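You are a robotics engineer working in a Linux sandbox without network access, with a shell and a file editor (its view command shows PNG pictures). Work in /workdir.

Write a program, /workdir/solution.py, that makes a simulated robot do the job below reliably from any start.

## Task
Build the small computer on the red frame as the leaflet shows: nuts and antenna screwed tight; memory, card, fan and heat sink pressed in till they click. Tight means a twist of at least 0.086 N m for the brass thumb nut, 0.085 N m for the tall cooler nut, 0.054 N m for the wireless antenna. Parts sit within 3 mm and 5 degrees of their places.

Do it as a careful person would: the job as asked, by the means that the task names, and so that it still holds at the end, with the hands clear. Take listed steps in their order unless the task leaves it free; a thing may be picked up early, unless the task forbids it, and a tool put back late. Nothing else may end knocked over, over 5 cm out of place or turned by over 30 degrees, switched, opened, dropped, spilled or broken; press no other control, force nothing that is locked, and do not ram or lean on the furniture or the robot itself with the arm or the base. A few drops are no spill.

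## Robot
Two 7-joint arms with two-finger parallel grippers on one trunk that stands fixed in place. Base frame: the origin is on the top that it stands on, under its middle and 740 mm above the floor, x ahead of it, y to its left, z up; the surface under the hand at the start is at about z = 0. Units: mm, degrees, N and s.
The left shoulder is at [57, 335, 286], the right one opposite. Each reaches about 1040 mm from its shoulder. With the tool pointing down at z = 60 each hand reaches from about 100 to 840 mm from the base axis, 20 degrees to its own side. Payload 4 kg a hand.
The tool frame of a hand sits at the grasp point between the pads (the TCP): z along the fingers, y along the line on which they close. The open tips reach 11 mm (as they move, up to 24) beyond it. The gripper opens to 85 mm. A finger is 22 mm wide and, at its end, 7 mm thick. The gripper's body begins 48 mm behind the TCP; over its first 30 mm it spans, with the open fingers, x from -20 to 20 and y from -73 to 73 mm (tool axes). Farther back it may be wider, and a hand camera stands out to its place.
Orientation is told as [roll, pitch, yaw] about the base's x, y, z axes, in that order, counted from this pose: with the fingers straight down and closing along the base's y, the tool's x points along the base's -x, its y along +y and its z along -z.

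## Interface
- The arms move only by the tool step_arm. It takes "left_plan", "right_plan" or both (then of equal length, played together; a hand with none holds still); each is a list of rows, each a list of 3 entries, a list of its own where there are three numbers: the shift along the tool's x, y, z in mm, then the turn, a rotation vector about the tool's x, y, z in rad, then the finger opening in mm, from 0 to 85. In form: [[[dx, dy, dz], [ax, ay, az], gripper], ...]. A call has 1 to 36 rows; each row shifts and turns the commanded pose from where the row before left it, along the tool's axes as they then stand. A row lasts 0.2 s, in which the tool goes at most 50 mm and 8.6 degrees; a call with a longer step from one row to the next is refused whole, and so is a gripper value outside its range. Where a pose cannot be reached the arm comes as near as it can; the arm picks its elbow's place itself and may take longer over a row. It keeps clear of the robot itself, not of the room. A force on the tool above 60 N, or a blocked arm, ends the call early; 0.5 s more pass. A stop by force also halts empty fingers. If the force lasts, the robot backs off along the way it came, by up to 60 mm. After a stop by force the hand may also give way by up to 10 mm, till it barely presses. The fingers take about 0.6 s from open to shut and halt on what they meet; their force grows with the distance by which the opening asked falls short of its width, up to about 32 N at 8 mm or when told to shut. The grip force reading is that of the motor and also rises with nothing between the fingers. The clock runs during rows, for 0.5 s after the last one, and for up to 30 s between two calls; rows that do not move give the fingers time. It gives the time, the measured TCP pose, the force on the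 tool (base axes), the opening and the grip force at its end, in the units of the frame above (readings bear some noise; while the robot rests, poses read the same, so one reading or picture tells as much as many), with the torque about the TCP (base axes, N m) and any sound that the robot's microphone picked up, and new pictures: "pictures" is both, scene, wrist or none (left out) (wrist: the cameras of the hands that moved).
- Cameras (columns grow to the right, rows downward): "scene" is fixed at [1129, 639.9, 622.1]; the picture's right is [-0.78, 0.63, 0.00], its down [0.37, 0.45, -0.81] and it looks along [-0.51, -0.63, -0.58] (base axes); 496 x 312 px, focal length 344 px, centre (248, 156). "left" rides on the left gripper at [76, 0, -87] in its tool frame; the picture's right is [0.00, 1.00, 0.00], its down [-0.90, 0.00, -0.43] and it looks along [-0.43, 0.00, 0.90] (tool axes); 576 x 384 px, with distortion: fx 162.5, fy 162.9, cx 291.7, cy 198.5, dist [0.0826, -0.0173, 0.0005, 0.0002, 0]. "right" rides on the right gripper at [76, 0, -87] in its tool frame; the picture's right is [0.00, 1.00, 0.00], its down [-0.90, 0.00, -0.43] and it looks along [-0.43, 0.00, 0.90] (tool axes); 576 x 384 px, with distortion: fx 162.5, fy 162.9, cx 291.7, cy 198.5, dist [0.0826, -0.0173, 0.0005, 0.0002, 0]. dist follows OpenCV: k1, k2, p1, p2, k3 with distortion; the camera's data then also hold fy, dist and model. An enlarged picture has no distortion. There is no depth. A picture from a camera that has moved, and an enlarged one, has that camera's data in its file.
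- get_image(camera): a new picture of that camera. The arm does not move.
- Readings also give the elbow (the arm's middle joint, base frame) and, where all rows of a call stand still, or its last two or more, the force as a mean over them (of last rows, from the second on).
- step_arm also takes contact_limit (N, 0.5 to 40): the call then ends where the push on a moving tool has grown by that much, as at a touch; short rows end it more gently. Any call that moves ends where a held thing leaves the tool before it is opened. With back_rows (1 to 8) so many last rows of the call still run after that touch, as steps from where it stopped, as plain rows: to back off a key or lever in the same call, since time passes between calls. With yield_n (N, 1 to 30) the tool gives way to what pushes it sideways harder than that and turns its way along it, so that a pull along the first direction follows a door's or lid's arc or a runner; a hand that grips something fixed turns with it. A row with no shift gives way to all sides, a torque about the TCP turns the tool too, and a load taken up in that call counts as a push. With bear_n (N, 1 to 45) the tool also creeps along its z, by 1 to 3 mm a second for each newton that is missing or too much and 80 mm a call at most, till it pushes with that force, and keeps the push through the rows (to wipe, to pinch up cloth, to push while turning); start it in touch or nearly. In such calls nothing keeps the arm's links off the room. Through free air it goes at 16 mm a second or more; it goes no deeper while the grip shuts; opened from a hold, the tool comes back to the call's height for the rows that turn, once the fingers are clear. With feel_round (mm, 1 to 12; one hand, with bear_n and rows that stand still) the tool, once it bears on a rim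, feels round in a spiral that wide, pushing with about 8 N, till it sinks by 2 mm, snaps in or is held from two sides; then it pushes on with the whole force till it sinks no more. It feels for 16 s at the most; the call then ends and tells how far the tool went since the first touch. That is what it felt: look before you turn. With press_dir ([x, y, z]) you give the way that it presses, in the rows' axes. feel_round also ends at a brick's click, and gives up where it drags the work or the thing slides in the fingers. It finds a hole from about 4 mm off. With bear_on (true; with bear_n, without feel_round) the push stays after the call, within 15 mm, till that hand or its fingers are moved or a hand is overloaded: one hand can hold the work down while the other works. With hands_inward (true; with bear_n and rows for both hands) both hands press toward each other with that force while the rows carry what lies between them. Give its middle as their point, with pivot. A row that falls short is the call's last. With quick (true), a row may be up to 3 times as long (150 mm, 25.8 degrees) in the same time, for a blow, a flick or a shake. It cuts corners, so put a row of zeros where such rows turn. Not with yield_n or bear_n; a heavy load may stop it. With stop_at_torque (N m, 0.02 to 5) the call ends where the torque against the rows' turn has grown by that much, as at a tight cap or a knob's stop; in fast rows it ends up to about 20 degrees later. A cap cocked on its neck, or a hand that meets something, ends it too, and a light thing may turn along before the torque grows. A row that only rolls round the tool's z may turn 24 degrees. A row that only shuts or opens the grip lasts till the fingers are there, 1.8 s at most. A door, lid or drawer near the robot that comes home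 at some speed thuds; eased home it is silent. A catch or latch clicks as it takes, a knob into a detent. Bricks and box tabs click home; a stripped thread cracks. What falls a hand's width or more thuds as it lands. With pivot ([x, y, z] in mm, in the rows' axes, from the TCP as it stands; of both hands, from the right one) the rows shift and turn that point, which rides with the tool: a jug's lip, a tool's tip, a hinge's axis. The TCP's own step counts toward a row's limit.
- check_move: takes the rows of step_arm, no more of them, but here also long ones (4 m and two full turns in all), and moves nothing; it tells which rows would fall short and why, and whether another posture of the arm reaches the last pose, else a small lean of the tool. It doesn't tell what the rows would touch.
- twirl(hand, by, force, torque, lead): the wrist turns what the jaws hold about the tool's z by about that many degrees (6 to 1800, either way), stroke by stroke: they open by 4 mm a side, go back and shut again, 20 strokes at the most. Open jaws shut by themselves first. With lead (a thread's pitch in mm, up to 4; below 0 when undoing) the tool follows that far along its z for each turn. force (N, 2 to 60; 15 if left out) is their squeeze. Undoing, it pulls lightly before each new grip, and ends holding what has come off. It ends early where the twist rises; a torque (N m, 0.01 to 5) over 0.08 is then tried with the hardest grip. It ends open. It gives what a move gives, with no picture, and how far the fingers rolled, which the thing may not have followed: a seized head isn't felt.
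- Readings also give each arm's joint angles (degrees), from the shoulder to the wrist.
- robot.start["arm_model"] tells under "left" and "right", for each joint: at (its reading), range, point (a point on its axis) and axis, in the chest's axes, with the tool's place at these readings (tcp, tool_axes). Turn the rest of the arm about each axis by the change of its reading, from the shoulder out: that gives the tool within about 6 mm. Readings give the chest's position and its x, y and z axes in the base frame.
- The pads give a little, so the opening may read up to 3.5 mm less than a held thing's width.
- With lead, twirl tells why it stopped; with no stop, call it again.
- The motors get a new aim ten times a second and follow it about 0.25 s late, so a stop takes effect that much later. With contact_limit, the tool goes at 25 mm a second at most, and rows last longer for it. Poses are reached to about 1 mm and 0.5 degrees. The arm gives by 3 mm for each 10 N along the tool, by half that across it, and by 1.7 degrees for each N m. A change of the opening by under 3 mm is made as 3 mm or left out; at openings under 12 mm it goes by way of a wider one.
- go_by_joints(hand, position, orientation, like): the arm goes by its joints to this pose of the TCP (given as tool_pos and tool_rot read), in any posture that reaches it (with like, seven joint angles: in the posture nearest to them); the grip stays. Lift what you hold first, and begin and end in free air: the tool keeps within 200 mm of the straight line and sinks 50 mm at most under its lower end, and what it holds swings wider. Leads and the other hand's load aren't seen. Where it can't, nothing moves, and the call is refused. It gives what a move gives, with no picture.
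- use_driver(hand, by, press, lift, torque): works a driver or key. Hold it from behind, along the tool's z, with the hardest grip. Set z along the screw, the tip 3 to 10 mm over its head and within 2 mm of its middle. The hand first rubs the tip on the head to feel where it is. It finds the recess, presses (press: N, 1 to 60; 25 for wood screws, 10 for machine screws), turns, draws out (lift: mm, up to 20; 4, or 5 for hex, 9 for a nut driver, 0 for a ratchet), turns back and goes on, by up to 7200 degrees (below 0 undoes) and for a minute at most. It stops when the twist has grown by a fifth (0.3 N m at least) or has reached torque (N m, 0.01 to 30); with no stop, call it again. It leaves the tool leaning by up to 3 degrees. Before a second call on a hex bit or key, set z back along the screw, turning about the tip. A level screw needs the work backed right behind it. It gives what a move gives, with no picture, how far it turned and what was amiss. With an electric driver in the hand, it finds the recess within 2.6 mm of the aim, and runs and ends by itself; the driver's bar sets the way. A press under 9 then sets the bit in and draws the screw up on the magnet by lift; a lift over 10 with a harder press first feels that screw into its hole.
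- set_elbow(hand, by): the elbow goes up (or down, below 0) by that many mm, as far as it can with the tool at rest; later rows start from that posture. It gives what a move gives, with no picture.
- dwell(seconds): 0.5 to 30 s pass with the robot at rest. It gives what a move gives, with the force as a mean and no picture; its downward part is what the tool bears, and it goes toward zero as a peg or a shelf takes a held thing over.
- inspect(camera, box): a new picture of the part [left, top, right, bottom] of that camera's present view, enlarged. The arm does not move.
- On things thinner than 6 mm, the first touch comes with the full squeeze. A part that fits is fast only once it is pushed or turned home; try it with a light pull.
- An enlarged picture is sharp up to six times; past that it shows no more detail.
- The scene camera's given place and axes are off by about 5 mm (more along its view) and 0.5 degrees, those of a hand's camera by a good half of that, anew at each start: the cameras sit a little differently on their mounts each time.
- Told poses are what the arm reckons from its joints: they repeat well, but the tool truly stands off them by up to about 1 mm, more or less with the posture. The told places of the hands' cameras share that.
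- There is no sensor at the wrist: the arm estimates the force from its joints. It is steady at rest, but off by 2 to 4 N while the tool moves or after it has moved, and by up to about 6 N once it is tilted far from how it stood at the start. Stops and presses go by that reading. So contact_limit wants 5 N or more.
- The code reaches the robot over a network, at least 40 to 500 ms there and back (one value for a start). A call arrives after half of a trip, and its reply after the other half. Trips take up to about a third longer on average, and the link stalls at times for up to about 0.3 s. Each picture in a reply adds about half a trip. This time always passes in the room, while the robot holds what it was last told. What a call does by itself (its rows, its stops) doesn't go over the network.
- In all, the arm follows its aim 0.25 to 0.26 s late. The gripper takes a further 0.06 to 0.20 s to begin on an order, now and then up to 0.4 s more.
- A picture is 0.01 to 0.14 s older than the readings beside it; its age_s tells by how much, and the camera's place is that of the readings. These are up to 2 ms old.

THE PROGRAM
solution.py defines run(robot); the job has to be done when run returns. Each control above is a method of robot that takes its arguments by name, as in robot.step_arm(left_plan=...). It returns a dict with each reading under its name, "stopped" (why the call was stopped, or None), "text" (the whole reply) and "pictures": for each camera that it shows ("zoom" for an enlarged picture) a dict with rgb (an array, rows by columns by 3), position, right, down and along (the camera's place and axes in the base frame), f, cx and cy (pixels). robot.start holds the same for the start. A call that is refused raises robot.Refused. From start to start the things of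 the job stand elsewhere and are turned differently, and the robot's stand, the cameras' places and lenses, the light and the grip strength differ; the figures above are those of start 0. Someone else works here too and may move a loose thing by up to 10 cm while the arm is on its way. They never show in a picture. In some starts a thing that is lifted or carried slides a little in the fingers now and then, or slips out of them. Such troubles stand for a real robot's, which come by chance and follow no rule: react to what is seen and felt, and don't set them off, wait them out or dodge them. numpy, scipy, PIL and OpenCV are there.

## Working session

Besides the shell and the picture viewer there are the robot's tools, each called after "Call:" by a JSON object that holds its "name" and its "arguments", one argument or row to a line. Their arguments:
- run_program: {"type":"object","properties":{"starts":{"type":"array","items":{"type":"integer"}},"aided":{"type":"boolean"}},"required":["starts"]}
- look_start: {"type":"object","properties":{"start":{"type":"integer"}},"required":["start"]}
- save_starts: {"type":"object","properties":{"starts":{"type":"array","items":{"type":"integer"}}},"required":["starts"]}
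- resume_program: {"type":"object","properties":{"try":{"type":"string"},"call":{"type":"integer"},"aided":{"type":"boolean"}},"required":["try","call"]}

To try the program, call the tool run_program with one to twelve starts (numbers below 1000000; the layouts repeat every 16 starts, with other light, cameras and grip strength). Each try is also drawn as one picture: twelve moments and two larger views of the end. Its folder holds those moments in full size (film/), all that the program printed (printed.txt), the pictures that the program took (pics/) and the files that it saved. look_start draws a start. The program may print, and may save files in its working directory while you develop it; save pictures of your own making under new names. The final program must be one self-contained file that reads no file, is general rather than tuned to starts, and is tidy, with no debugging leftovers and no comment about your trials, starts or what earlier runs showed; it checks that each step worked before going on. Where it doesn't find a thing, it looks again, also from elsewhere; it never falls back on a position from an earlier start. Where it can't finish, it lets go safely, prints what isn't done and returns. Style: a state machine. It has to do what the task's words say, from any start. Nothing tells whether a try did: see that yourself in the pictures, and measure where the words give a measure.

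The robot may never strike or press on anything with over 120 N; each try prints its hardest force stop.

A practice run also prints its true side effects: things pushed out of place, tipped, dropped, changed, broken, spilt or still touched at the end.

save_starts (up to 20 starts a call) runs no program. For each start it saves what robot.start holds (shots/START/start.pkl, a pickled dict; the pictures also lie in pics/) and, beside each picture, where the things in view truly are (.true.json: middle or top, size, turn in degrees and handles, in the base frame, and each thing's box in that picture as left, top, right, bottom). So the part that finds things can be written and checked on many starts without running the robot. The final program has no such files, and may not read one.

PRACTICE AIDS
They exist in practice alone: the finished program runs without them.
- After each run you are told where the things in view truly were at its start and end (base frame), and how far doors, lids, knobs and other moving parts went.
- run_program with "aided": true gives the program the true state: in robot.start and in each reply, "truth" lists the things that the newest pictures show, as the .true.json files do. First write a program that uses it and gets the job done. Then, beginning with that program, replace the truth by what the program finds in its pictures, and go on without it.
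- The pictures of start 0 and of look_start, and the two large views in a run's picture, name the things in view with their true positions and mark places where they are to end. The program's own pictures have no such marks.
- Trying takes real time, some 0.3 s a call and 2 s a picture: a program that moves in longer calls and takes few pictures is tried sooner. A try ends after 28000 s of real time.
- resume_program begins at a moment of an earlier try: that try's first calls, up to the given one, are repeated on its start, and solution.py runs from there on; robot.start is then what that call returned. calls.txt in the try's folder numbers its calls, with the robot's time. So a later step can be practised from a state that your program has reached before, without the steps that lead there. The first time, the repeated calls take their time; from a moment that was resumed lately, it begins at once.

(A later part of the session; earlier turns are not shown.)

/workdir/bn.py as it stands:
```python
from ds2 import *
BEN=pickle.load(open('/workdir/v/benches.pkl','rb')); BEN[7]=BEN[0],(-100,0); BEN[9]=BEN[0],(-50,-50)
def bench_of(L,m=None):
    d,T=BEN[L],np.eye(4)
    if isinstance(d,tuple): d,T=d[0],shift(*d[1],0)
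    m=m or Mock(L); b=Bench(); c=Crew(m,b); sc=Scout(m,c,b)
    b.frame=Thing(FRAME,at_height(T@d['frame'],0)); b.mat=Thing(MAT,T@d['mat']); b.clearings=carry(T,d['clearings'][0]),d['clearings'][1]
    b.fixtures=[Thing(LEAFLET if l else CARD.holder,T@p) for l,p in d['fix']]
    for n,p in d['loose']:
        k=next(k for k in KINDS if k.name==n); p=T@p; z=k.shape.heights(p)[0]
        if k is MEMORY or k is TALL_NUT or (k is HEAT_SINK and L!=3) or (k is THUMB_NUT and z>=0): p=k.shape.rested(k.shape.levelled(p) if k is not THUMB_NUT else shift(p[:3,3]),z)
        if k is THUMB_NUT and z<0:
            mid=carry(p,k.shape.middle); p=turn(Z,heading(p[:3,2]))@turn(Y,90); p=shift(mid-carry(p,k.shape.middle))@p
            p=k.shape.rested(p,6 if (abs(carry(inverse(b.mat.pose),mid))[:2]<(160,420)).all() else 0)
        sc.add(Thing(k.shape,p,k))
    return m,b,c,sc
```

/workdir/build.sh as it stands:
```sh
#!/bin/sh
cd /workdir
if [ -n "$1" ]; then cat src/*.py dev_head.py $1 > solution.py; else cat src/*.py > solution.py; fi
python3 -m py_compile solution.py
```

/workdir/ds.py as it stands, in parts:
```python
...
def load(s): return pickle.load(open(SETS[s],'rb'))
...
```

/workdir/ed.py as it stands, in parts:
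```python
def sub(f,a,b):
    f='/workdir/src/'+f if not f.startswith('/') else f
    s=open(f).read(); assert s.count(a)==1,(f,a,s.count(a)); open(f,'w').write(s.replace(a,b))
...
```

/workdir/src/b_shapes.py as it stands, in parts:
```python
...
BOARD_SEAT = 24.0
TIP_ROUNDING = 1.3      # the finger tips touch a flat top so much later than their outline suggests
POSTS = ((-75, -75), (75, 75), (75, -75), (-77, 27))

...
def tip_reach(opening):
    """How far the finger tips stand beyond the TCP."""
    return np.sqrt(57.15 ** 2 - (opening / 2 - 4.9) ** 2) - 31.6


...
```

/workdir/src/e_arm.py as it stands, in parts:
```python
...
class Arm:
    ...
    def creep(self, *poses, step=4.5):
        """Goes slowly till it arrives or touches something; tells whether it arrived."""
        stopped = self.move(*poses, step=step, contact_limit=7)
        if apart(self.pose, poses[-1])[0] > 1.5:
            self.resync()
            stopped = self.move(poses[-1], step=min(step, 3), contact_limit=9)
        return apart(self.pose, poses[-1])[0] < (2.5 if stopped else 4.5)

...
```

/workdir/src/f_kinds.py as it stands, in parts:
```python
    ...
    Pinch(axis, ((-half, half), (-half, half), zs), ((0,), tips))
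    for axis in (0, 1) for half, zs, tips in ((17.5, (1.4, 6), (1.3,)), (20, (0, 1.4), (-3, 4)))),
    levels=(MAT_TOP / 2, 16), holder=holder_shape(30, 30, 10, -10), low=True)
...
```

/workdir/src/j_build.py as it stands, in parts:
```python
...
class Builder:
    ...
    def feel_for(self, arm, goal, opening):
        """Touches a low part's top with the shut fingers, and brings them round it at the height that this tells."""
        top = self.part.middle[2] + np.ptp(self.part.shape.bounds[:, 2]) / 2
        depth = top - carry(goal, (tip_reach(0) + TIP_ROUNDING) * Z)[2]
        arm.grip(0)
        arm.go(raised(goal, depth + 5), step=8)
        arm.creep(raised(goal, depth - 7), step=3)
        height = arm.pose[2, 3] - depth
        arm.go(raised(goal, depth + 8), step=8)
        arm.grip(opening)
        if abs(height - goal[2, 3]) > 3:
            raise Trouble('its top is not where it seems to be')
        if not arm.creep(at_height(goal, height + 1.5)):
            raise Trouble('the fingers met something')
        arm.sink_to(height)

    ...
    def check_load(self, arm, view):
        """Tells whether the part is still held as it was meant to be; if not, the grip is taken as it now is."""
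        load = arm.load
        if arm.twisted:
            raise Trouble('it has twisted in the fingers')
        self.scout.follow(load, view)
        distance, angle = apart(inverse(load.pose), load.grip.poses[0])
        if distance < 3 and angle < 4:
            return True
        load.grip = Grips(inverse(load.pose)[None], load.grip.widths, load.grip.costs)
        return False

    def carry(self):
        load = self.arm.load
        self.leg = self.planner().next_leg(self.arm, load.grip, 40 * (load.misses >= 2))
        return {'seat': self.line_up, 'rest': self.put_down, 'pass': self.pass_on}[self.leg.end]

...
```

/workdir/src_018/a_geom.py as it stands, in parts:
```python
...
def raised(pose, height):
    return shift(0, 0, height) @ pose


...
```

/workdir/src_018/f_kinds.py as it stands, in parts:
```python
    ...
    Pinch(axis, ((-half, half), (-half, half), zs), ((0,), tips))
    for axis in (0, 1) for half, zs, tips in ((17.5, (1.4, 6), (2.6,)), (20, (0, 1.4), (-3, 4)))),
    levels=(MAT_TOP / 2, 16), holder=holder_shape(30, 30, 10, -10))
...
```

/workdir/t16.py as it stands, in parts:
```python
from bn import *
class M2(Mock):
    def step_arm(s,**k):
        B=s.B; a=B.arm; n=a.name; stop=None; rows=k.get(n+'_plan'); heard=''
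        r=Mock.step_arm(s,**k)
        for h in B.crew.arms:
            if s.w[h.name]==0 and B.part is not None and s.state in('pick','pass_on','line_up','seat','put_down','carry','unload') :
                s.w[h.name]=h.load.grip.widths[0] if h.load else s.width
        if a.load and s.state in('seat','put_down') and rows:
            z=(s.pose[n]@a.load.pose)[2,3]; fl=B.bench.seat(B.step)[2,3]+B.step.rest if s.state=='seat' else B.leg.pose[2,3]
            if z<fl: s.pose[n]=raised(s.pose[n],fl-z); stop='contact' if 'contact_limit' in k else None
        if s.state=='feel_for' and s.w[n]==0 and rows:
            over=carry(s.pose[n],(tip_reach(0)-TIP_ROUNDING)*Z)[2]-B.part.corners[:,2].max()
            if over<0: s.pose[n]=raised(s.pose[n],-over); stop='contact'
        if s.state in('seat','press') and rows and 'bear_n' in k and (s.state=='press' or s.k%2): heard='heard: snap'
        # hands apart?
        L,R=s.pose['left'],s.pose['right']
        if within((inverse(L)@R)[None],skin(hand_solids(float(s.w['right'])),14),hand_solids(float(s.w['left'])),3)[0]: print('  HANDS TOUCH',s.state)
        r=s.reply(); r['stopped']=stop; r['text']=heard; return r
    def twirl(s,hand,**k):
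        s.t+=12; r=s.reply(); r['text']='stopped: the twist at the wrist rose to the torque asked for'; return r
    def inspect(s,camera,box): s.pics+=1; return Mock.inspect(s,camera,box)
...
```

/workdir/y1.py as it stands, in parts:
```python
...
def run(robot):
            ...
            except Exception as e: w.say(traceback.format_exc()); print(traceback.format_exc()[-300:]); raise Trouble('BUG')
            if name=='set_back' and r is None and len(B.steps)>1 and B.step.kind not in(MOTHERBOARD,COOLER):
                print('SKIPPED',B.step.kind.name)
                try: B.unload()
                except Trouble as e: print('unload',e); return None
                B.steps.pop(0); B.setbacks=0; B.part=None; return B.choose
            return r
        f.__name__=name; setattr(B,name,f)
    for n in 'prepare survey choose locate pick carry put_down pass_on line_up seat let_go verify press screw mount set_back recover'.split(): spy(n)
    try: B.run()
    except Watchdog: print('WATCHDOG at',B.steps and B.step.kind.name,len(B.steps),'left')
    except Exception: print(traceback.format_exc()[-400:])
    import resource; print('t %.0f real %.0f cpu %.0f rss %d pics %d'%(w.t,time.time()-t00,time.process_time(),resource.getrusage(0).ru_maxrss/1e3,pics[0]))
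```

```bash
cd /workdir && sed -i 's/(tip_reach(0) + TIP_ROUNDING)/(tip_reach(0) - TIP_ROUNDING)/' src/j_build.py && sed -i 's/^class M2(Mock):/Arm.GIVE=np.zeros(3)\nclass M2(Mock):/' t16.py && ./build.sh; export OMP_NUM_THREADS=1 && (timeout 560 python3 t16.py 0 3 4 5 8 10 11 > /tmp/a.txt 2>&1 & timeout 560 python3 t16.py 2 6 7 9 12 13 14 15 > /tmp/b.txt 2>&1; wait; cat /tmp/a.txt /tmp/b.txt | grep -v LIMIT; cat /tmp/a.txt /tmp/b.txt | grep -c LIMIT)
```

```text
  cpu grip off by [ 0.  0. -0.  0. -0. -0.]
  cpu grip off by [ 0.  0.  0. -0. -0.  0.]
The computer is built.
0 t 1242 calls 479 pics 154 cpu 96 rss 196
  cpu grip off by [ 0.  0.  0.  0. -0. -0.]
  cpu grip off by [ 0.  0.  0.  0.  0. -0.]
The computer is built.
3 t 1161 calls 444 pics 146 cpu 17 rss 206
  cpu grip off by [ 0.  0. -0.  0. -0. -0.]
The computer is built.
4 t 1206 calls 458 pics 147 cpu 22 rss 208
  cpu grip off by [ 0.  0. -0.  0. -0. -0.]
The computer is built.
5 t 1120 calls 424 pics 142 cpu 21 rss 211
  cpu grip off by [ 0.  0. -0.  0.  0. -0.]
  cpu grip off by [0. 0. 0. 0. 0. 0.]
The computer is built.
8 t 1252 calls 479 pics 154 cpu 18 rss 211
  cpu grip off by [ 0.  0.  0. -0. -0.  0.]
The computer is built.
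10 t 1204 calls 453 pics 147 cpu 22 rss 212
processor, pick: there is no way to take it to its place
processor, pick: there is no way to take it to its place
processor, pick: there is no way to take it to its place
processor, pick: there is no way to take it to its place
processor, pick: there is no way to take it to its place
processor, pick: there is no way to take it to its place
processor, pick: there is no way to take it to its place
processor, pick: there is no way to take it to its place
processor, pick: there is no way to take it to its place
processor, pick: there is no way to take it to its place
processor, pick: there is no way to take it to its place
Not done: processor, cooler, tall cooler nut, tall cooler nut, fan, memory module, memory module, antenna, graphics card, drive, drive, power supply.
11 t 391 calls 145 pics 58 cpu 10 rss 212
  cpu grip off by [-0.  0. -0.  0. -0. -0.]
The computer is built.
2 t 1238 calls 480 pics 158 cpu 33 rss 166
  cpu grip off by [ 0.  0. -0. -0. -0. -0.]
The computer is built.
6 t 1245 calls 480 pics 158 cpu 25 rss 173
  cpu grip off by [ 0.  0.  0.  0.  0. -0.]
The computer is built.
7 t 1108 calls 417 pics 139 cpu 23 rss 176
  cpu grip off by [ 0.  0. -0. -0. -0.  0.]
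The computer is built.
9 t 1067 calls 410 pics 139 cpu 19 rss 180
  cpu grip off by [ 0.  0.  0.  0.  0. -0.]
The computer is built.
12 t 1240 calls 469 pics 153 cpu 25 rss 180
  cpu grip off by [ 0.  0.  0.  0. -0.  0.]
  cpu grip off by [ 0. -0.  0.  0.  0. -0.]
The computer is built.
13 t 1206 calls 471 pics 156 cpu 24 rss 180
processor, pick: there is no way to take it to its place
processor, pick: there is no way to take it to its place
processor, pick: there is no way to take it to its place
processor, pick: there is no way to take it to its place
processor, pick: there is no way to take it to its place
processor, pick: there is no way to take it to its place
processor, pick: there is no way to take it to its place
processor, pick: there is no way to take it to its place
processor, pick: there is no way to take it to its place
processor, pick: there is no way to take it to its place
processor, pick: there is no way to take it to its place
Not done: processor, cooler, tall cooler nut, tall cooler nut, fan, memory module, memory module, antenna, graphics card, drive, drive, power supply.
14 t 396 calls 148 pics 56 cpu 7 rss 181
  cpu grip off by [ 0.  0.  0.  0. -0. -0.]
The computer is built.
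15 t 1143 calls 433 pics 142 cpu 30 rss 183
35
```

```bash
cd /workdir && cat > /tmp/e5.py <<'EOF'
from ed import *
sub('f_kinds.py',"(17.5, (1.4, 6), (1.3,))","(17.5, (1.4, 6), (2.6,))")
sub('b_shapes.py',"TIP_ROUNDING = 1.3      # the finger tips touch a flat top so much later than their outline suggests\n","")
sub('j_build.py',"carry(goal, (tip_reach(0) - TIP_ROUNDING) * Z)[2]","carry(goal, tip_reach(0) * Z)[2]")
sub('j_build.py',"arm.creep(raised(goal, depth - 7), step=3)","arm.creep(raised(goal, depth - 8), step=3)")
sub('j_build.py',"if abs(height - goal[2, 3]) > 3:","if not -4.3 < height - goal[2, 3] < 1.7:")
sub('j_build.py',"if distance < 3 and angle < 4:","if distance < (4.5 if load.part.kind.low else 3) and angle < 4:")
sub('/workdir/t16.py',"TIP_ROUNDING","1.3")
EOF
PYTHONPATH=/workdir python3 /tmp/e5.py && ./build.sh; grep -n "def feel_for" -A 18 src/j_build.py; export OMP_NUM_THREADS=1 && (timeout 400 python3 t16.py 3 8 11 > /tmp/a.txt 2>&1 & timeout 400 python3 t16.py 13 14 2 > /tmp/b.txt 2>&1; wait; cat /tmp/a.txt /tmp/b.txt | grep -v LIMIT)
```

```text
94:    def feel_for(self, arm, goal, opening):
95-        """Touches a low part's top with the shut fingers, and brings them round it at the height that this tells."""
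96-        top = self.part.middle[2] + np.ptp(self.part.shape.bounds[:, 2]) / 2
97-        depth = top - carry(goal, tip_reach(0) * Z)[2]
98-        arm.grip(0)
99-        arm.go(raised(goal, depth + 5), step=8)
100-        arm.creep(raised(goal, depth - 8), step=3)
101-        height = arm.pose[2, 3] - depth
102-        arm.go(raised(goal, depth + 8), step=8)
103-        arm.grip(opening)
104-        if not -4.3 < height - goal[2, 3] < 1.7:
105-            raise Trouble('its top is not where it seems to be')
106-        if not arm.creep(at_height(goal, height + 1.5)):
107-            raise Trouble('the fingers met something')
108-        arm.sink_to(height)
109-
110-    def take(self, arm, grip, goal):
111-        """Shuts the fingers on the part; the goal is where the tool was meant to be."""
112-        arm.grip(0)
  cpu grip off by [ 0.  -0.   1.3  0.  -0.   0. ]
  cpu grip off by [ 0.  -0.   1.3 -0.   0.   0. ]
The computer is built.
3 t 1154 calls 446 pics 146 cpu 26 rss 167
  cpu grip off by [ 0.   0.   1.3  0.  -0.   0. ]
  cpu grip off by [ 0.  -0.   1.3 -0.  -0.   0. ]
The computer is built.
8 t 1238 calls 478 pics 154 cpu 20 rss 173
  cpu grip off by [ 0.   0.   1.3 -0.  -0.  -0. ]
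  cpu grip off by [ 0.  -0.   1.3 -0.   0.   0. ]
The computer is built.
11 t 1141 calls 442 pics 146 cpu 18 rss 177
  cpu grip off by [ 0.   0.   1.3 -0.   0.  -0. ]
  cpu grip off by [-0.   0.   1.3  0.   0.   0. ]
The computer is built.
13 t 1202 calls 470 pics 156 cpu 36 rss 167
  cpu grip off by [ 0.  -0.   1.3 -0.  -0.   0. ]
  cpu grip off by [ 0.   0.   1.3 -0.   0.   0. ]
The computer is built.
14 t 1249 calls 486 pics 156 cpu 23 rss 173
  cpu grip off by [ 0.   0.   1.3 -0.   0.  -0. ]
The computer is built.
2 t 1233 calls 480 pics 158 cpu 28 rss 179
```

```bash
cd /workdir && echo "{'minutes':82,'setbacks':5}" > subsets.txt && sed -i "s/'prepare survey choose locate pick carry/'prepare survey choose locate pick fasten carry/" y1.py && ./build.sh y1.py && cp -r src src_020 && grep -n "def confirm(real" y1.py && free -m
```

```text
20:    def confirm(real,t,v,*a):
               total        used        free      shared  buff/cache   available
Mem:            3984         353        3563          13         301        3631
Swap:              0           0           0
```

Call:
{"name": "run_program", "arguments": {
  "starts": [65,67,68,69,71,72,73,74,75,76,77,78],
  "aided": true
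}}

```text
start 65: the program ran to its end; ended at 1658 s after 620 calls; force stops 0; side effects: none; picture: runs/020_start65/film.png
truly, at the start (base frame, mm): small power supply middle [629.0, 435.0, 26.0], turned -105.0 degrees; mini motherboard middle [675.0, -245.0, 46.0], turned 90.0 degrees; processor chip middle [730.0, 420.0, 19.0], turned 90.0 degrees; copper cooler block middle [515.0, -330.0, 19.0], turned 90.0 degrees; storage drive middle [490.0, 250.0, 56.0], turned 90.0 degrees; storage drive middle [490.0, 355.0, 56.0], turned 90.0 degrees; brass thumb nut middle [468.0, 423.0, 14.0], turned 142.0 degrees; brass thumb nut middle [403.0, 321.0, 8.0], turned 119.0 degrees; tall cooler nut middle [485.0, 95.0, 25.0], turned 90.0 degrees; tall cooler nut middle [485.0, 155.0, 25.0], turned 90.0 degrees; memory module middle [685.0, 230.0, 25.0], turned 90.0 degrees; memory module middle [685.0, 275.0, 25.0], turned 90.0 degrees; cooler fan middle [549.0, -207.0, 14.0], turned -70.0 degrees; chipset heat sink middle [426.0, 5.0, 9.0], turned -90.0 degrees; slim graphics card middle [485.0, -25.0, 38.0], turned 90.0 degrees; wireless antenna middle [545.0, 425.0, 35.0], turned 90.0 degrees
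truly, at the end (base frame, mm): small power supply middle [594.0, 133.0, 34.0], turned -90.0 degrees; mini motherboard middle [636.0, -15.0, 44.0], turned 90.0 degrees; processor chip middle [610.0, -19.0, 32.0], turned 90.0 degrees; copper cooler block middle [612.0, -20.0, 48.0], turned 89.0 degrees; storage drive middle [718.0, 133.0, 64.0], turned 90.0 degrees; storage drive middle [678.0, 133.0, 64.0], turned 89.0 degrees; brass thumb nut middle [711.0, 60.0, 34.0], turned 165.0 degrees; brass thumb nut middle [560.0, -89.0, 34.0], turned -1.0 degrees; tall cooler nut middle [651.0, -20.0, 56.0], turned -165.0 degrees; tall cooler nut middle [571.0, -20.0, 57.0], turned 164.0 degrees; memory module middle [623.0, 31.0, 45.0], turned 90.0 degrees; memory module middle [623.0, 55.0, 45.0], turned 90.0 degrees; cooler fan middle [612.0, -20.0, 64.0], turned -90.0 degrees; chipset heat sink middle [672.0, -55.0, 35.0], turned -90.0 degrees; slim graphics card middle [702.0, -25.0, 58.0], turned 90.0 degrees; wireless antenna middle [606.0, -89.0, 85.0], turned 91.0 degrees
The computer is built.
t 1658 real 2277 cpu 144 rss 220 pics 184

start 67: the program ran to its end; ended at 2231 s after 872 calls; force stops 0; side effects: none; picture: runs/020_start67/film.png
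truly, at the start (base frame, mm): small power supply middle [677.0, 392.0, 26.0], turned 19.0 degrees; mini motherboard middle [725.0, -295.0, 46.0], turned 90.0 degrees; processor chip middle [780.0, 370.0, 19.0], turned 90.0 degrees; copper cooler block middle [565.0, -380.0, 19.0], turned 90.0 degrees; storage drive middle [540.0, 200.0, 56.0], turned 90.0 degrees; storage drive middle [540.0, 305.0, 56.0], turned 90.0 degrees; brass thumb nut middle [816.0, 266.0, 14.0], turned -167.0 degrees; brass thumb nut middle [545.0, 403.0, 14.0], turned -20.0 degrees; tall cooler nut middle [535.0, 45.0, 25.0], turned 90.0 degrees; tall cooler nut middle [535.0, 105.0, 25.0], turned 90.0 degrees; memory module middle [735.0, 180.0, 25.0], turned 90.0 degrees; memory module middle [735.0, 225.0, 25.0], turned 90.0 degrees; cooler fan middle [602.0, -300.0, 14.0], turned -88.0 degrees; chipset heat sink middle [500.0, -315.0, 13.0], turned -5.0 degrees; slim graphics card middle [479.0, -219.0, 8.0], turned -89.0 degrees; wireless antenna middle [595.0, 375.0, 35.0], turned 90.0 degrees
truly, at the end (base frame, mm): small power supply middle [643.0, 81.0, 34.0], turned 89.0 degrees; mini motherboard middle [682.0, -68.0, 44.0], turned 89.0 degrees; processor chip middle [718.0, 141.0, 14.0], turned 92.0 degrees; copper cooler block middle [656.0, -72.0, 47.0], turned 90.0 degrees; storage drive middle [766.0, 80.0, 64.0], turned 89.0 degrees; storage drive middle [726.0, 80.0, 64.0], turned 89.0 degrees; brass thumb nut middle [605.0, -141.0, 34.0], turned 165.0 degrees; brass thumb nut middle [758.0, 7.0, 34.0], turned 37.0 degrees; tall cooler nut middle [697.0, -73.0, 55.0], turned 19.0 degrees; tall cooler nut middle [617.0, -72.0, 55.0], turned -25.0 degrees; memory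 module middle [670.0, -22.0, 45.0], turned 89.0 degrees; memory module middle [670.0, 2.0, 45.0], turned 89.0 degrees; cooler fan middle [656.0, -72.0, 64.0], turned -90.0 degrees; chipset heat sink middle [717.0, -109.0, 35.0], turned 89.0 degrees; slim graphics card middle [749.0, -79.0, 58.0], turned 89.0 degrees; wireless antenna middle [651.0, -142.0, 85.0], turned -33.0 degrees
motherboard, seat: it does not go in
processor, line_up: it slipped out of the fingers
processor, locate: it is gone from where it was
processor, choose: it is nowhere to be seen
processor, choose: it is nowhere to be seen
processor, choose: it is nowhere to be seen
processor, choose: it is nowhere to be seen
SKIPPED processor
power supply, line_up: it slipped out of the fingers
The computer is built.
t 2230 real 2763 cpu 224 rss 309 pics 345

start 68: the program ran to its end; ended at 1717 s after 633 calls; force stops 0; side effects: none; picture: runs/020_start68/film.png
truly, at the start (base frame, mm): small power supply middle [650.0, 300.0, 26.0], turned 90.0 degrees; mini motherboard middle [625.0, -295.0, 46.0], turned 90.0 degrees; processor chip middle [680.0, 370.0, 19.0], turned 90.0 degrees; copper cooler block middle [465.0, -380.0, 19.0], turned 90.0 degrees; storage drive middle [440.0, 200.0, 56.0], turned 90.0 degrees; storage drive middle [440.0, 305.0, 56.0], turned 90.0 degrees; brass thumb nut middle [574.0, 320.0, 14.0], turned 84.0 degrees; brass thumb nut middle [715.0, 129.0, 14.0], turned 87.0 degrees; tall cooler nut middle [435.0, 45.0, 25.0], turned 90.0 degrees; tall cooler nut middle [435.0, 105.0, 25.0], turned 90.0 degrees; memory module middle [635.0, 180.0, 25.0], turned 90.0 degrees; memory module middle [635.0, 225.0, 25.0], turned 90.0 degrees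; cooler fan middle [419.0, -279.0, 14.0], turned 58.0 degrees; chipset heat sink middle [578.0, -188.0, 15.0], turned 142.0 degrees; slim graphics card middle [357.0, -145.0, 8.0], turned -83.0 degrees; wireless antenna middle [495.0, 375.0, 35.0], turned 90.0 degrees
truly, at the end (base frame, mm): small power supply middle [543.0, 83.0, 34.0], turned 90.0 degrees; mini motherboard middle [586.0, -64.0, 44.0], turned 90.0 degrees; processor chip middle [560.0, -69.0, 32.0], turned 90.0 degrees; copper cooler block middle [562.0, -69.0, 48.0], turned 90.0 degrees; storage drive middle [668.0, 83.0, 64.0], turned 90.0 degrees; storage drive middle [628.0, 83.0, 64.0], turned 90.0 degrees; brass thumb nut middle [661.0, 10.0, 34.0], turned 55.0 degrees; brass thumb nut middle [511.0, -140.0, 34.0], turned -171.0 degrees; tall cooler nut middle [601.0, -69.0, 56.0], turned 47.0 degrees; tall cooler nut middle [521.0, -69.0, 57.0], turned 145.0 degrees; memory module middle [573.0, -18.0, 45.0], turned 90.0 degrees; memory module middle [573.0, 6.0, 46.0], turned 90.0 degrees; cooler fan middle [562.0, -69.0, 64.0], turned 0.0 degrees; chipset heat sink middle [622.0, -104.0, 35.0], turned 90.0 degrees; slim graphics card middle [653.0, -74.0, 58.0], turned 90.0 degrees; wireless antenna middle [556.0, -138.0, 85.0], turned 101.0 degrees
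processor, line_up: it slipped out of the fingers
The computer is built.
t 1717 real 2309 cpu 150 rss 214 pics 186

start 69: the program ran to its end; ended at 1665 s after 659 calls; force stops 0; side effects: none; picture: runs/020_start69/film.png
truly, at the start (base frame, mm): small power supply middle [750.0, 300.0, 26.0], turned 90.0 degrees; mini motherboard middle [725.0, -295.0, 46.0], turned 90.0 degrees; processor chip middle [780.0, 370.0, 19.0], turned 90.0 degrees; copper cooler block middle [565.0, -380.0, 19.0], turned 90.0 degrees; storage drive middle [540.0, 200.0, 56.0], turned 90.0 degrees; storage drive middle [540.0, 305.0, 56.0], turned 90.0 degrees; brass thumb nut middle [677.0, 303.0, 14.0], turned -85.0 degrees; brass thumb nut middle [840.0, 300.0, 7.0], turned 91.0 degrees; tall cooler nut middle [535.0, 45.0, 25.0], turned 90.0 degrees; tall cooler nut middle [535.0, 105.0, 25.0], turned 90.0 degrees; memory module middle [735.0, 180.0, 25.0], turned 90.0 degrees; memory module middle [735.0, 225.0, 25.0], turned 90.0 degrees; cooler fan middle [501.0, -232.0, 13.0], turned 155.0 degrees; chipset heat sink middle [576.0, -297.0, 15.0], turned -61.0 degrees; slim graphics card middle [497.0, -118.0, 36.0], turned 63.0 degrees; wireless antenna middle [595.0, 375.0, 35.0], turned 90.0 degrees
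truly, at the end (base frame, mm): small power supply middle [643.0, 82.0, 34.0], turned 90.0 degrees; mini motherboard middle [686.0, -66.0, 44.0], turned 90.0 degrees; processor chip middle [660.0, -71.0, 32.0], turned 90.0 degrees; copper cooler block middle [662.0, -71.0, 48.0], turned 89.0 degrees; storage drive middle [767.0, 82.0, 64.0], turned 90.0 degrees; storage drive middle [728.0, 82.0, 64.0], turned 90.0 degrees; brass thumb nut middle [610.0, -141.0, 34.0], turned 172.0 degrees; tall cooler nut middle [701.0, -72.0, 56.0], turned 118.0 degrees; tall cooler nut middle [621.0, -71.0, 57.0], turned 169.0 degrees; memory module middle [673.0, -21.0, 45.0], turned 90.0 degrees; memory module middle [673.0, 3.0, 45.0], turned 90.0 degrees; cooler fan middle [662.0, -71.0, 64.0], turned 180.0 degrees; chipset heat sink middle [722.0, -107.0, 35.0], turned 90.0 degrees; slim graphics card middle [753.0, -77.0, 58.0], turned 90.0 degrees; wireless antenna middle [656.0, -140.0, 85.0], turned -6.0 degrees; black video plug middle [401.0, -500.0, 6.0], turned 0.0 degrees
processor, line_up: it slipped out of the fingers
The computer is built.
t 1665 real 2212 cpu 141 rss 213 pics 191

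start 71: the program ran to its end; ended at 1632 s after 575 calls; force stops 0; side effects: none; picture: runs/020_start71/film.png
truly, at the start (base frame, mm): small power supply middle [650.0, 300.0, 26.0], turned 90.0 degrees; mini motherboard middle [625.0, -295.0, 46.0], turned 90.0 degrees; processor chip middle [680.0, 370.0, 19.0], turned 90.0 degrees; copper cooler block middle [465.0, -380.0, 19.0], turned 90.0 degrees; storage drive middle [440.0, 200.0, 56.0], turned 90.0 degrees; storage drive middle [440.0, 305.0, 56.0], turned 90.0 degrees; brass thumb nut middle [371.0, 384.0, 8.0], turned -85.0 degrees; brass thumb nut middle [587.0, 358.0, 14.0], turned -48.0 degrees; tall cooler nut middle [435.0, 45.0, 25.0], turned 90.0 degrees; tall cooler nut middle [435.0, 105.0, 25.0], turned 90.0 degrees; memory module middle [635.0, 180.0, 25.0], turned 90.0 degrees; memory module middle [635.0, 225.0, 25.0], turned 90.0 degrees; cooler fan middle [365.0, -261.0, 8.0], turned -100.0 degrees; chipset heat sink middle [503.0, -281.0, 15.0], turned 66.0 degrees; slim graphics card middle [435.0, -75.0, 38.0], turned 90.0 degrees; wireless antenna middle [495.0, 375.0, 35.0], turned 90.0 degrees
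truly, at the end (base frame, mm): small power supply middle [542.0, 82.0, 34.0], turned 90.0 degrees; mini motherboard middle [585.0, -66.0, 44.0], turned 90.0 degrees; processor chip middle [560.0, -71.0, 32.0], turned 90.0 degrees; copper cooler block middle [561.0, -72.0, 48.0], turned 91.0 degrees; storage drive middle [667.0, 82.0, 64.0], turned 90.0 degrees; storage drive middle [627.0, 82.0, 64.0], turned 90.0 degrees; brass thumb nut middle [660.0, 9.0, 34.0], turned 123.0 degrees; brass thumb nut middle [510.0, -141.0, 34.0], turned 84.0 degrees; tall cooler nut middle [600.0, -71.0, 56.0], turned -94.0 degrees; tall cooler nut middle [520.0, -72.0, 57.0], turned 8.0 degrees; memory module middle [572.0, -20.0, 45.0], turned 90.0 degrees; memory module middle [572.0, 4.0, 45.0], turned 90.0 degrees; cooler fan middle [561.0, -72.0, 64.0], turned -89.0 degrees; chipset heat sink middle [622.0, -106.0, 35.0], turned 90.0 degrees; slim graphics card middle [652.0, -76.0, 58.0], turned 90.0 degrees; wireless antenna middle [556.0, -140.0, 85.0], turned 87.0 degrees
drive, verify: it sits 2.3 mm aside, -4.5 mm high and 2 degrees off
The computer is built.
t 1632 real 2176 cpu 143 rss 217 pics 172

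start 72: the program ran to its end; ended at 2129 s after 899 calls; force stops 0; side effects: none; picture: runs/020_start72/film.png
truly, at the start (base frame, mm): small power supply middle [676.0, 329.0, 26.0], turned 157.0 degrees; mini motherboard middle [725.0, -295.0, 46.0], turned 90.0 degrees; processor chip middle [780.0, 370.0, 19.0], turned 90.0 degrees; copper cooler block middle [565.0, -380.0, 19.0], turned 90.0 degrees; storage drive middle [540.0, 200.0, 56.0], turned 90.0 degrees; storage drive middle [540.0, 305.0, 56.0], turned 90.0 degrees; brass thumb nut middle [629.0, 425.0, 7.0], turned 179.0 degrees; brass thumb nut middle [513.0, 316.0, 14.0], turned -72.0 degrees; tall cooler nut middle [535.0, 45.0, 25.0], turned 90.0 degrees; tall cooler nut middle [535.0, 105.0, 25.0], turned 90.0 degrees; memory module middle [735.0, 180.0, 25.0], turned 90.0 degrees; memory module middle [735.0, 225.0, 25.0], turned 90.0 degrees; cooler fan middle [541.0, -261.0, 14.0], turned -13.0 degrees; chipset heat sink middle [470.0, -242.0, 9.0], turned -45.0 degrees; slim graphics card middle [535.0, -75.0, 38.0], turned 90.0 degrees; wireless antenna middle [595.0, 375.0, 35.0], turned 90.0 degrees
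truly, at the end (base frame, mm): small power supply middle [644.0, 84.0, 34.0], turned 90.0 degrees; mini motherboard middle [686.0, -64.0, 44.0], turned 90.0 degrees; processor chip middle [660.0, -69.0, 32.0], turned 90.0 degrees; copper cooler block middle [661.0, -70.0, 48.0], turned 91.0 degrees; storage drive middle [768.0, 83.0, 64.0], turned 89.0 degrees; storage drive middle [728.0, 83.0, 64.0], turned 90.0 degrees; brass thumb nut middle [610.0, -139.0, 34.0], turned -124.0 degrees; brass thumb nut middle [514.0, 316.0, 14.0], turned -72.0 degrees; tall cooler nut middle [701.0, -69.0, 56.0], turned -96.0 degrees; tall cooler nut middle [621.0, -69.0, 57.0], turned -66.0 degrees; memory module middle [673.0, -19.0, 45.0], turned 90.0 degrees; memory module middle [673.0, 6.0, 45.0], turned 90.0 degrees; cooler fan middle [661.0, -70.0, 64.0], turned 1.0 degrees; chipset heat sink middle [722.0, -104.0, 35.0], turned 90.0 degrees; slim graphics card middle [752.0, -74.0, 58.0], turned 90.0 degrees; wireless antenna middle [656.0, -138.0, 85.0], turned 130.0 degrees
brass thumb nut, choose: it is nowhere to be seen
brass thumb nut, choose: it is nowhere to be seen
brass thumb nut, choose: it is nowhere to be seen
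brass thumb nut, choose: it is nowhere to be seen
brass thumb nut, choose: it is nowhere to be seen
brass thumb nut, choose: it is nowhere to be seen
SKIPPED brass thumb nut
drive, line_up: the frame is not where it was
drive, line_up: the frame is not where it was
power supply, pick: it slipped out of the fingers
The computer is built.
t 2129 real 2561 cpu 191 rss 289 pics 379

start 73: the program ran to its end; ended at 1659 s after 631 calls; force stops 0; side effects: none; picture: runs/020_start73/film.png
truly, at the start (base frame, mm): small power supply middle [700.0, 250.0, 26.0], turned 90.0 degrees; mini motherboard middle [675.0, -345.0, 46.0], turned 90.0 degrees; processor chip middle [730.0, 320.0, 19.0], turned 90.0 degrees; copper cooler block middle [515.0, -430.0, 19.0], turned 90.0 degrees; storage drive middle [490.0, 150.0, 56.0], turned 90.0 degrees; storage drive middle [490.0, 255.0, 56.0], turned 90.0 degrees; brass thumb nut middle [671.0, 326.0, 14.0], turned -175.0 degrees; brass thumb nut middle [600.0, 373.0, 8.0], turned 27.0 degrees; tall cooler nut middle [485.0, -5.0, 25.0], turned 90.0 degrees; tall cooler nut middle [485.0, 55.0, 25.0], turned 90.0 degrees; memory module middle [685.0, 130.0, 25.0], turned 90.0 degrees; memory module middle [685.0, 175.0, 25.0], turned 90.0 degrees; cooler fan middle [407.0, -321.0, 8.0], turned 117.0 degrees; chipset heat sink middle [498.0, -225.0, 15.0], turned 155.0 degrees; slim graphics card middle [485.0, -125.0, 38.0], turned 90.0 degrees; wireless antenna middle [545.0, 325.0, 35.0], turned 90.0 degrees
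truly, at the end (base frame, mm): small power supply middle [594.0, 33.0, 34.0], turned 90.0 degrees; mini motherboard middle [635.0, -115.0, 44.0], turned 90.0 degrees; copper cooler block middle [611.0, -121.0, 48.0], turned 90.0 degrees; storage drive middle [717.0, 32.0, 64.0], turned 90.0 degrees; storage drive middle [582.0, 255.0, 56.0], turned 90.0 degrees; brass thumb nut middle [560.0, -190.0, 34.0], turned 141.0 degrees; brass thumb nut middle [710.0, -40.0, 34.0], turned -79.0 degrees; tall cooler nut middle [650.0, -120.0, 56.0], turned 154.0 degrees; tall cooler nut middle [570.0, -120.0, 57.0], turned 71.0 degrees; memory module middle [622.0, -68.0, 45.0], turned 90.0 degrees; memory module middle [622.0, -44.0, 46.0], turned 90.0 degrees; cooler fan middle [611.0, -121.0, 64.0], turned 91.0 degrees; chipset heat sink middle [671.0, -155.0, 35.0], turned -90.0 degrees; slim graphics card middle [701.0, -125.0, 58.0], turned 90.0 degrees; wireless antenna middle [604.0, -189.0, 85.0], turned 113.0 degrees; black video plug middle [389.0, -550.0, 6.0], turned 0.0 degrees
processor, pick: it slipped out of the fingers
drive, line_up: the frame is not where it was
drive, line_up: the frame is not where it was
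drive, line_up: the frame is not where it was
drive, line_up: the frame is not where it was
drive, line_up: the frame is not where it was
drive, line_up: the frame is not where it was
SKIPPED drive
The computer is built.
t 1659 real 2229 cpu 146 rss 226 pics 190

start 74: the program ran to its end; ended at 2113 s after 827 calls; force stops 0; side effects: none; picture: runs/020_start74/film.png
truly, at the start (base frame, mm): small power supply middle [684.0, 229.0, 26.0], turned -79.0 degrees; mini motherboard middle [625.0, -345.0, 46.0], turned 90.0 degrees; processor chip middle [680.0, 320.0, 19.0], turned 90.0 degrees; copper cooler block middle [465.0, -430.0, 19.0], turned 90.0 degrees; storage drive middle [440.0, 150.0, 56.0], turned 90.0 degrees; storage drive middle [440.0, 255.0, 56.0], turned 90.0 degrees; brass thumb nut middle [372.0, 135.0, 8.0], turned -124.0 degrees; brass thumb nut middle [724.0, 63.0, 14.0], turned 130.0 degrees; tall cooler nut middle [435.0, -5.0, 25.0], turned 90.0 degrees; tall cooler nut middle [435.0, 55.0, 25.0], turned 90.0 degrees; memory module middle [635.0, 130.0, 25.0], turned 90.0 degrees; memory module middle [635.0, 175.0, 25.0], turned 90.0 degrees; cooler fan middle [435.0, -275.0, 14.0], turned -77.0 degrees; chipset heat sink middle [366.0, -339.0, 9.0], turned 17.0 degrees; slim graphics card middle [435.0, -125.0, 38.0], turned 90.0 degrees; wireless antenna middle [495.0, 325.0, 35.0], turned 90.0 degrees
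truly, at the end (base frame, mm): small power supply middle [545.0, 34.0, 34.0], turned -90.0 degrees; mini motherboard middle [587.0, -115.0, 44.0], turned 90.0 degrees; processor chip middle [639.0, 148.0, 13.0], turned -90.0 degrees; copper cooler block middle [563.0, -120.0, 47.0], turned 90.0 degrees; storage drive middle [669.0, 32.0, 64.0], turned 90.0 degrees; storage drive middle [629.0, 32.0, 64.0], turned 90.0 degrees; brass thumb nut middle [661.0, -40.0, 34.0], turned -58.0 degrees; brass thumb nut middle [511.0, -190.0, 34.0], turned -2.0 degrees; tall cooler nut middle [602.0, -120.0, 55.0], turned 102.0 degrees; tall cooler nut middle [522.0, -120.0, 55.0], turned 55.0 degrees; memory module middle [574.0, -70.0, 45.0], turned 90.0 degrees; memory module middle [574.0, -46.0, 45.0], turned 90.0 degrees; cooler fan middle [563.0, -120.0, 64.0], turned -90.0 degrees; chipset heat sink middle [623.0, -156.0, 35.0], turned 90.0 degrees; slim graphics card middle [654.0, -126.0, 58.0], turned 90.0 degrees; wireless antenna middle [557.0, -189.0, 85.0], turned 137.0 degrees
motherboard, line_up: it slipped out of the fingers
processor, line_up: it slipped out of the fingers
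processor, locate: it is gone from where it was
processor, choose: it is nowhere to be seen
processor, choose: it is nowhere to be seen
processor, choose: it is nowhere to be seen
processor, choose: it is nowhere to be seen
SKIPPED processor
cooler, pick: it is not where it was
The computer is built.
t 2113 real 2660 cpu 220 rss 310 pics 337

start 75: the program ran to its end; ended at 1621 s after 614 calls; force stops 0; side effects: none; picture: runs/020_start75/film.png
truly, at the start (base frame, mm): small power supply middle [750.0, 300.0, 26.0], turned 90.0 degrees; mini motherboard middle [725.0, -295.0, 46.0], turned 90.0 degrees; processor chip middle [780.0, 370.0, 19.0], turned 90.0 degrees; copper cooler block middle [565.0, -380.0, 19.0], turned 90.0 degrees; storage drive middle [540.0, 200.0, 56.0], turned 90.0 degrees; storage drive middle [540.0, 305.0, 56.0], turned 90.0 degrees; brass thumb nut middle [482.0, 416.0, 8.0], turned 113.0 degrees; brass thumb nut middle [547.0, 388.0, 14.0], turned 140.0 degrees; tall cooler nut middle [535.0, 45.0, 25.0], turned 90.0 degrees; tall cooler nut middle [535.0, 105.0, 25.0], turned 90.0 degrees; memory module middle [735.0, 180.0, 25.0], turned 90.0 degrees; memory module middle [735.0, 225.0, 25.0], turned 90.0 degrees; cooler fan middle [497.0, -278.0, 12.0], turned -33.0 degrees; chipset heat sink middle [615.0, -321.0, 15.0], turned -13.0 degrees; slim graphics card middle [468.0, -140.0, 16.0], turned -103.0 degrees; wireless antenna middle [595.0, 375.0, 35.0], turned 90.0 degrees
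truly, at the end (base frame, mm): small power supply middle [643.0, 84.0, 34.0], turned 89.0 degrees; mini motherboard middle [685.0, -66.0, 44.0], turned 90.0 degrees; processor chip middle [660.0, -70.0, 32.0], turned 90.0 degrees; copper cooler block middle [661.0, -70.0, 48.0], turned 90.0 degrees; storage drive middle [768.0, 82.0, 64.0], turned 89.0 degrees; storage drive middle [728.0, 82.0, 64.0], turned 90.0 degrees; brass thumb nut middle [760.0, 10.0, 34.0], turned -47.0 degrees; brass thumb nut middle [610.0, -140.0, 34.0], turned 124.0 degrees; tall cooler nut middle [700.0, -71.0, 56.0], turned -100.0 degrees; tall cooler nut middle [620.0, -70.0, 57.0], turned 88.0 degrees; memory module middle [672.0, -20.0, 45.0], turned 90.0 degrees; memory module middle [673.0, 5.0, 45.0], turned 90.0 degrees; cooler fan middle [661.0, -70.0, 64.0], turned 1.0 degrees; chipset heat sink middle [721.0, -106.0, 35.0], turned 90.0 degrees; slim graphics card middle [752.0, -76.0, 58.0], turned 90.0 degrees; wireless antenna middle [655.0, -139.0, 85.0], turned -32.0 degrees
graphics card, pick: the fingers did not shut on it
The computer is built.
t 1621 real 2182 cpu 138 rss 215 pics 183

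start 76: the program ran to its end; ended at 1603 s after 579 calls; force stops 0; side effects: none; picture: runs/020_start76/film.png
truly, at the start (base frame, mm): small power supply middle [600.0, 350.0, 26.0], turned 90.0 degrees; mini motherboard middle [575.0, -245.0, 46.0], turned 90.0 degrees; processor chip middle [630.0, 420.0, 19.0], turned 90.0 degrees; copper cooler block middle [415.0, -330.0, 19.0], turned 90.0 degrees; storage drive middle [390.0, 250.0, 56.0], turned 90.0 degrees; storage drive middle [390.0, 355.0, 56.0], turned 90.0 degrees; brass thumb nut middle [448.0, 479.0, 8.0], turned -174.0 degrees; brass thumb nut middle [375.0, 426.0, 14.0], turned 112.0 degrees; tall cooler nut middle [385.0, 95.0, 25.0], turned 90.0 degrees; tall cooler nut middle [385.0, 155.0, 25.0], turned 90.0 degrees; memory module middle [585.0, 230.0, 25.0], turned 90.0 degrees; memory module middle [585.0, 275.0, 25.0], turned 90.0 degrees; cooler fan middle [448.0, -258.0, 14.0], turned -108.0 degrees; chipset heat sink middle [303.0, -271.0, 9.0], turned -83.0 degrees; slim graphics card middle [342.0, -114.0, 13.0], turned -81.0 degrees; wireless antenna middle [445.0, 425.0, 35.0], turned 90.0 degrees
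truly, at the end (base frame, mm): small power supply middle [492.0, 134.0, 34.0], turned 90.0 degrees; mini motherboard middle [536.0, -15.0, 44.0], turned 90.0 degrees; processor chip middle [510.0, -19.0, 32.0], turned 90.0 degrees; copper cooler block middle [512.0, -21.0, 48.0], turned 90.0 degrees; storage drive middle [617.0, 133.0, 64.0], turned 90.0 degrees; storage drive middle [577.0, 134.0, 64.0], turned -90.0 degrees; brass thumb nut middle [610.0, 60.0, 34.0], turned 101.0 degrees; brass thumb nut middle [460.0, -90.0, 34.0], turned -11.0 degrees; tall cooler nut middle [551.0, -20.0, 56.0], turned 156.0 degrees; tall cooler nut middle [471.0, -20.0, 57.0], turned -14.0 degrees; memory module middle [523.0, 31.0, 45.0], turned 90.0 degrees; memory module middle [523.0, 55.0, 46.0], turned 90.0 degrees; cooler fan middle [512.0, -21.0, 64.0], turned -89.0 degrees; chipset heat sink middle [572.0, -55.0, 35.0], turned -90.0 degrees; slim graphics card middle [603.0, -25.0, 58.0], turned 90.0 degrees; wireless antenna middle [506.0, -89.0, 85.0], turned -55.0 degrees
The computer is built.
t 1603 real 2179 cpu 145 rss 219 pics 175

start 77: the program ran to its end; ended at 1616 s after 688 calls; force stops 0; side effects: none; picture: runs/020_start77/film.png
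truly, at the start (base frame, mm): small power supply middle [750.0, 300.0, 26.0], turned 90.0 degrees; mini motherboard middle [725.0, -295.0, 46.0], turned 90.0 degrees; processor chip middle [780.0, 370.0, 19.0], turned 90.0 degrees; copper cooler block middle [565.0, -380.0, 19.0], turned 90.0 degrees; storage drive middle [540.0, 200.0, 56.0], turned 90.0 degrees; storage drive middle [540.0, 305.0, 56.0], turned 90.0 degrees; brass thumb nut middle [487.0, 316.0, 7.0], turned -95.0 degrees; brass thumb nut middle [626.0, 424.0, 7.0], turned 177.0 degrees; tall cooler nut middle [535.0, 45.0, 25.0], turned 90.0 degrees; tall cooler nut middle [535.0, 105.0, 25.0], turned 90.0 degrees; memory module middle [735.0, 180.0, 25.0], turned 90.0 degrees; memory module middle [735.0, 225.0, 25.0], turned 90.0 degrees; cooler fan middle [597.0, -282.0, 14.0], turned -103.0 degrees; chipset heat sink middle [513.0, -174.0, 15.0], turned 167.0 degrees; slim graphics card middle [535.0, -75.0, 38.0], turned 90.0 degrees; wireless antenna middle [595.0, 375.0, 35.0], turned 90.0 degrees
truly, at the end (base frame, mm): small power supply middle [644.0, 82.0, 34.0], turned 90.0 degrees; mini motherboard middle [685.0, -66.0, 44.0], turned 90.0 degrees; processor chip middle [659.0, -71.0, 32.0], turned 90.0 degrees; copper cooler block middle [661.0, -72.0, 48.0], turned 91.0 degrees; storage drive middle [768.0, 82.0, 64.0], turned 90.0 degrees; storage drive middle [728.0, 82.0, 64.0], turned 90.0 degrees; brass thumb nut middle [760.0, 9.0, 34.0], turned 142.0 degrees; brass thumb nut middle [626.0, 424.0, 7.0], turned 177.0 degrees; tall cooler nut middle [700.0, -71.0, 56.0], turned -106.0 degrees; tall cooler nut middle [620.0, -71.0, 57.0], turned 145.0 degrees; memory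 module middle [672.0, -20.0, 45.0], turned 90.0 degrees; memory module middle [672.0, 4.0, 45.0], turned 90.0 degrees; cooler fan middle [661.0, -72.0, 64.0], turned -89.0 degrees; chipset heat sink middle [721.0, -106.0, 35.0], turned 90.0 degrees; slim graphics card middle [751.0, -76.0, 58.0], turned 90.0 degrees; wireless antenna middle [655.0, -140.0, 85.0], turned -53.0 degrees
brass thumb nut, pick: it slipped out of the fingers
brass thumb nut, pick: it is not where it was
brass thumb nut, pick: it is not where it was
brass thumb nut, pick: it is not where it was
brass thumb nut, pick: it is not where it was
brass thumb nut, pick: it is not where it was
SKIPPED brass thumb nut
processor, pick: it is not where it was
The computer is built.
t 1616 real 2218 cpu 180 rss 218 pics 216

start 78: the program ran to its end; ended at 1990 s after 893 calls; force stops 0; side effects: none; picture: runs/020_start78/film.png
truly, at the start (base frame, mm): small power supply middle [694.0, 394.0, 26.0], turned 164.0 degrees; mini motherboard middle [725.0, -295.0, 46.0], turned 90.0 degrees; processor chip middle [780.0, 370.0, 19.0], turned 90.0 degrees; copper cooler block middle [565.0, -380.0, 19.0], turned 90.0 degrees; storage drive middle [540.0, 200.0, 56.0], turned 90.0 degrees; storage drive middle [540.0, 305.0, 56.0], turned 90.0 degrees; brass thumb nut middle [687.0, 303.0, 14.0], turned -140.0 degrees; brass thumb nut middle [480.0, 396.0, 8.0], turned -116.0 degrees; tall cooler nut middle [535.0, 45.0, 25.0], turned 90.0 degrees; tall cooler nut middle [535.0, 105.0, 25.0], turned 90.0 degrees; memory module middle [735.0, 180.0, 25.0], turned 90.0 degrees; memory module middle [735.0, 225.0, 25.0], turned 90.0 degrees; cooler fan middle [513.0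, -301.0, 14.0], turned 179.0 degrees; chipset heat sink middle [602.0, -190.0, 15.0], turned -110.0 degrees; slim graphics card middle [530.0, -237.0, 14.0], turned 159.0 degrees; wireless antenna middle [595.0, 375.0, 35.0], turned 90.0 degrees
truly, at the end (base frame, mm): small power supply middle [644.0, 84.0, 34.0], turned 90.0 degrees; mini motherboard middle [685.0, -65.0, 44.0], turned 90.0 degrees; processor chip middle [659.0, -70.0, 32.0], turned 90.0 degrees; copper cooler block middle [660.0, -69.0, 48.0], turned 89.0 degrees; storage drive middle [768.0, 84.0, 64.0], turned 90.0 degrees; storage drive middle [728.0, 83.0, 64.0], turned 90.0 degrees; brass thumb nut middle [610.0, -139.0, 34.0], turned -151.0 degrees; brass thumb nut middle [760.0, 10.0, 34.0], turned -104.0 degrees; tall cooler nut middle [700.0, -70.0, 56.0], turned -107.0 degrees; tall cooler nut middle [620.0, -70.0, 57.0], turned 33.0 degrees; memory module middle [672.0, -19.0, 46.0], turned 90.0 degrees; memory module middle [672.0, 5.0, 45.0], turned 90.0 degrees; cooler fan middle [660.0, -69.0, 64.0], turned 180.0 degrees; chipset heat sink middle [721.0, -105.0, 35.0], turned -90.0 degrees; slim graphics card middle [528.0, -234.0, 14.0], turned 165.0 degrees; wireless antenna middle [655.0, -139.0, 85.0], turned -5.0 degrees
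processor, line_up: it slipped out of the fingers
fan, pick: it does not come up
graphics card, locate: it is gone from where it was
graphics card, choose: it is nowhere to be seen
graphics card, locate: it is gone from where it was
graphics card, choose: it is nowhere to be seen
graphics card, choose: it is nowhere to be seen
graphics card, choose: it is nowhere to be seen
SKIPPED graphics card
The computer is built.
t 1990 real 2537 cpu 192 rss 274 pics 360
```

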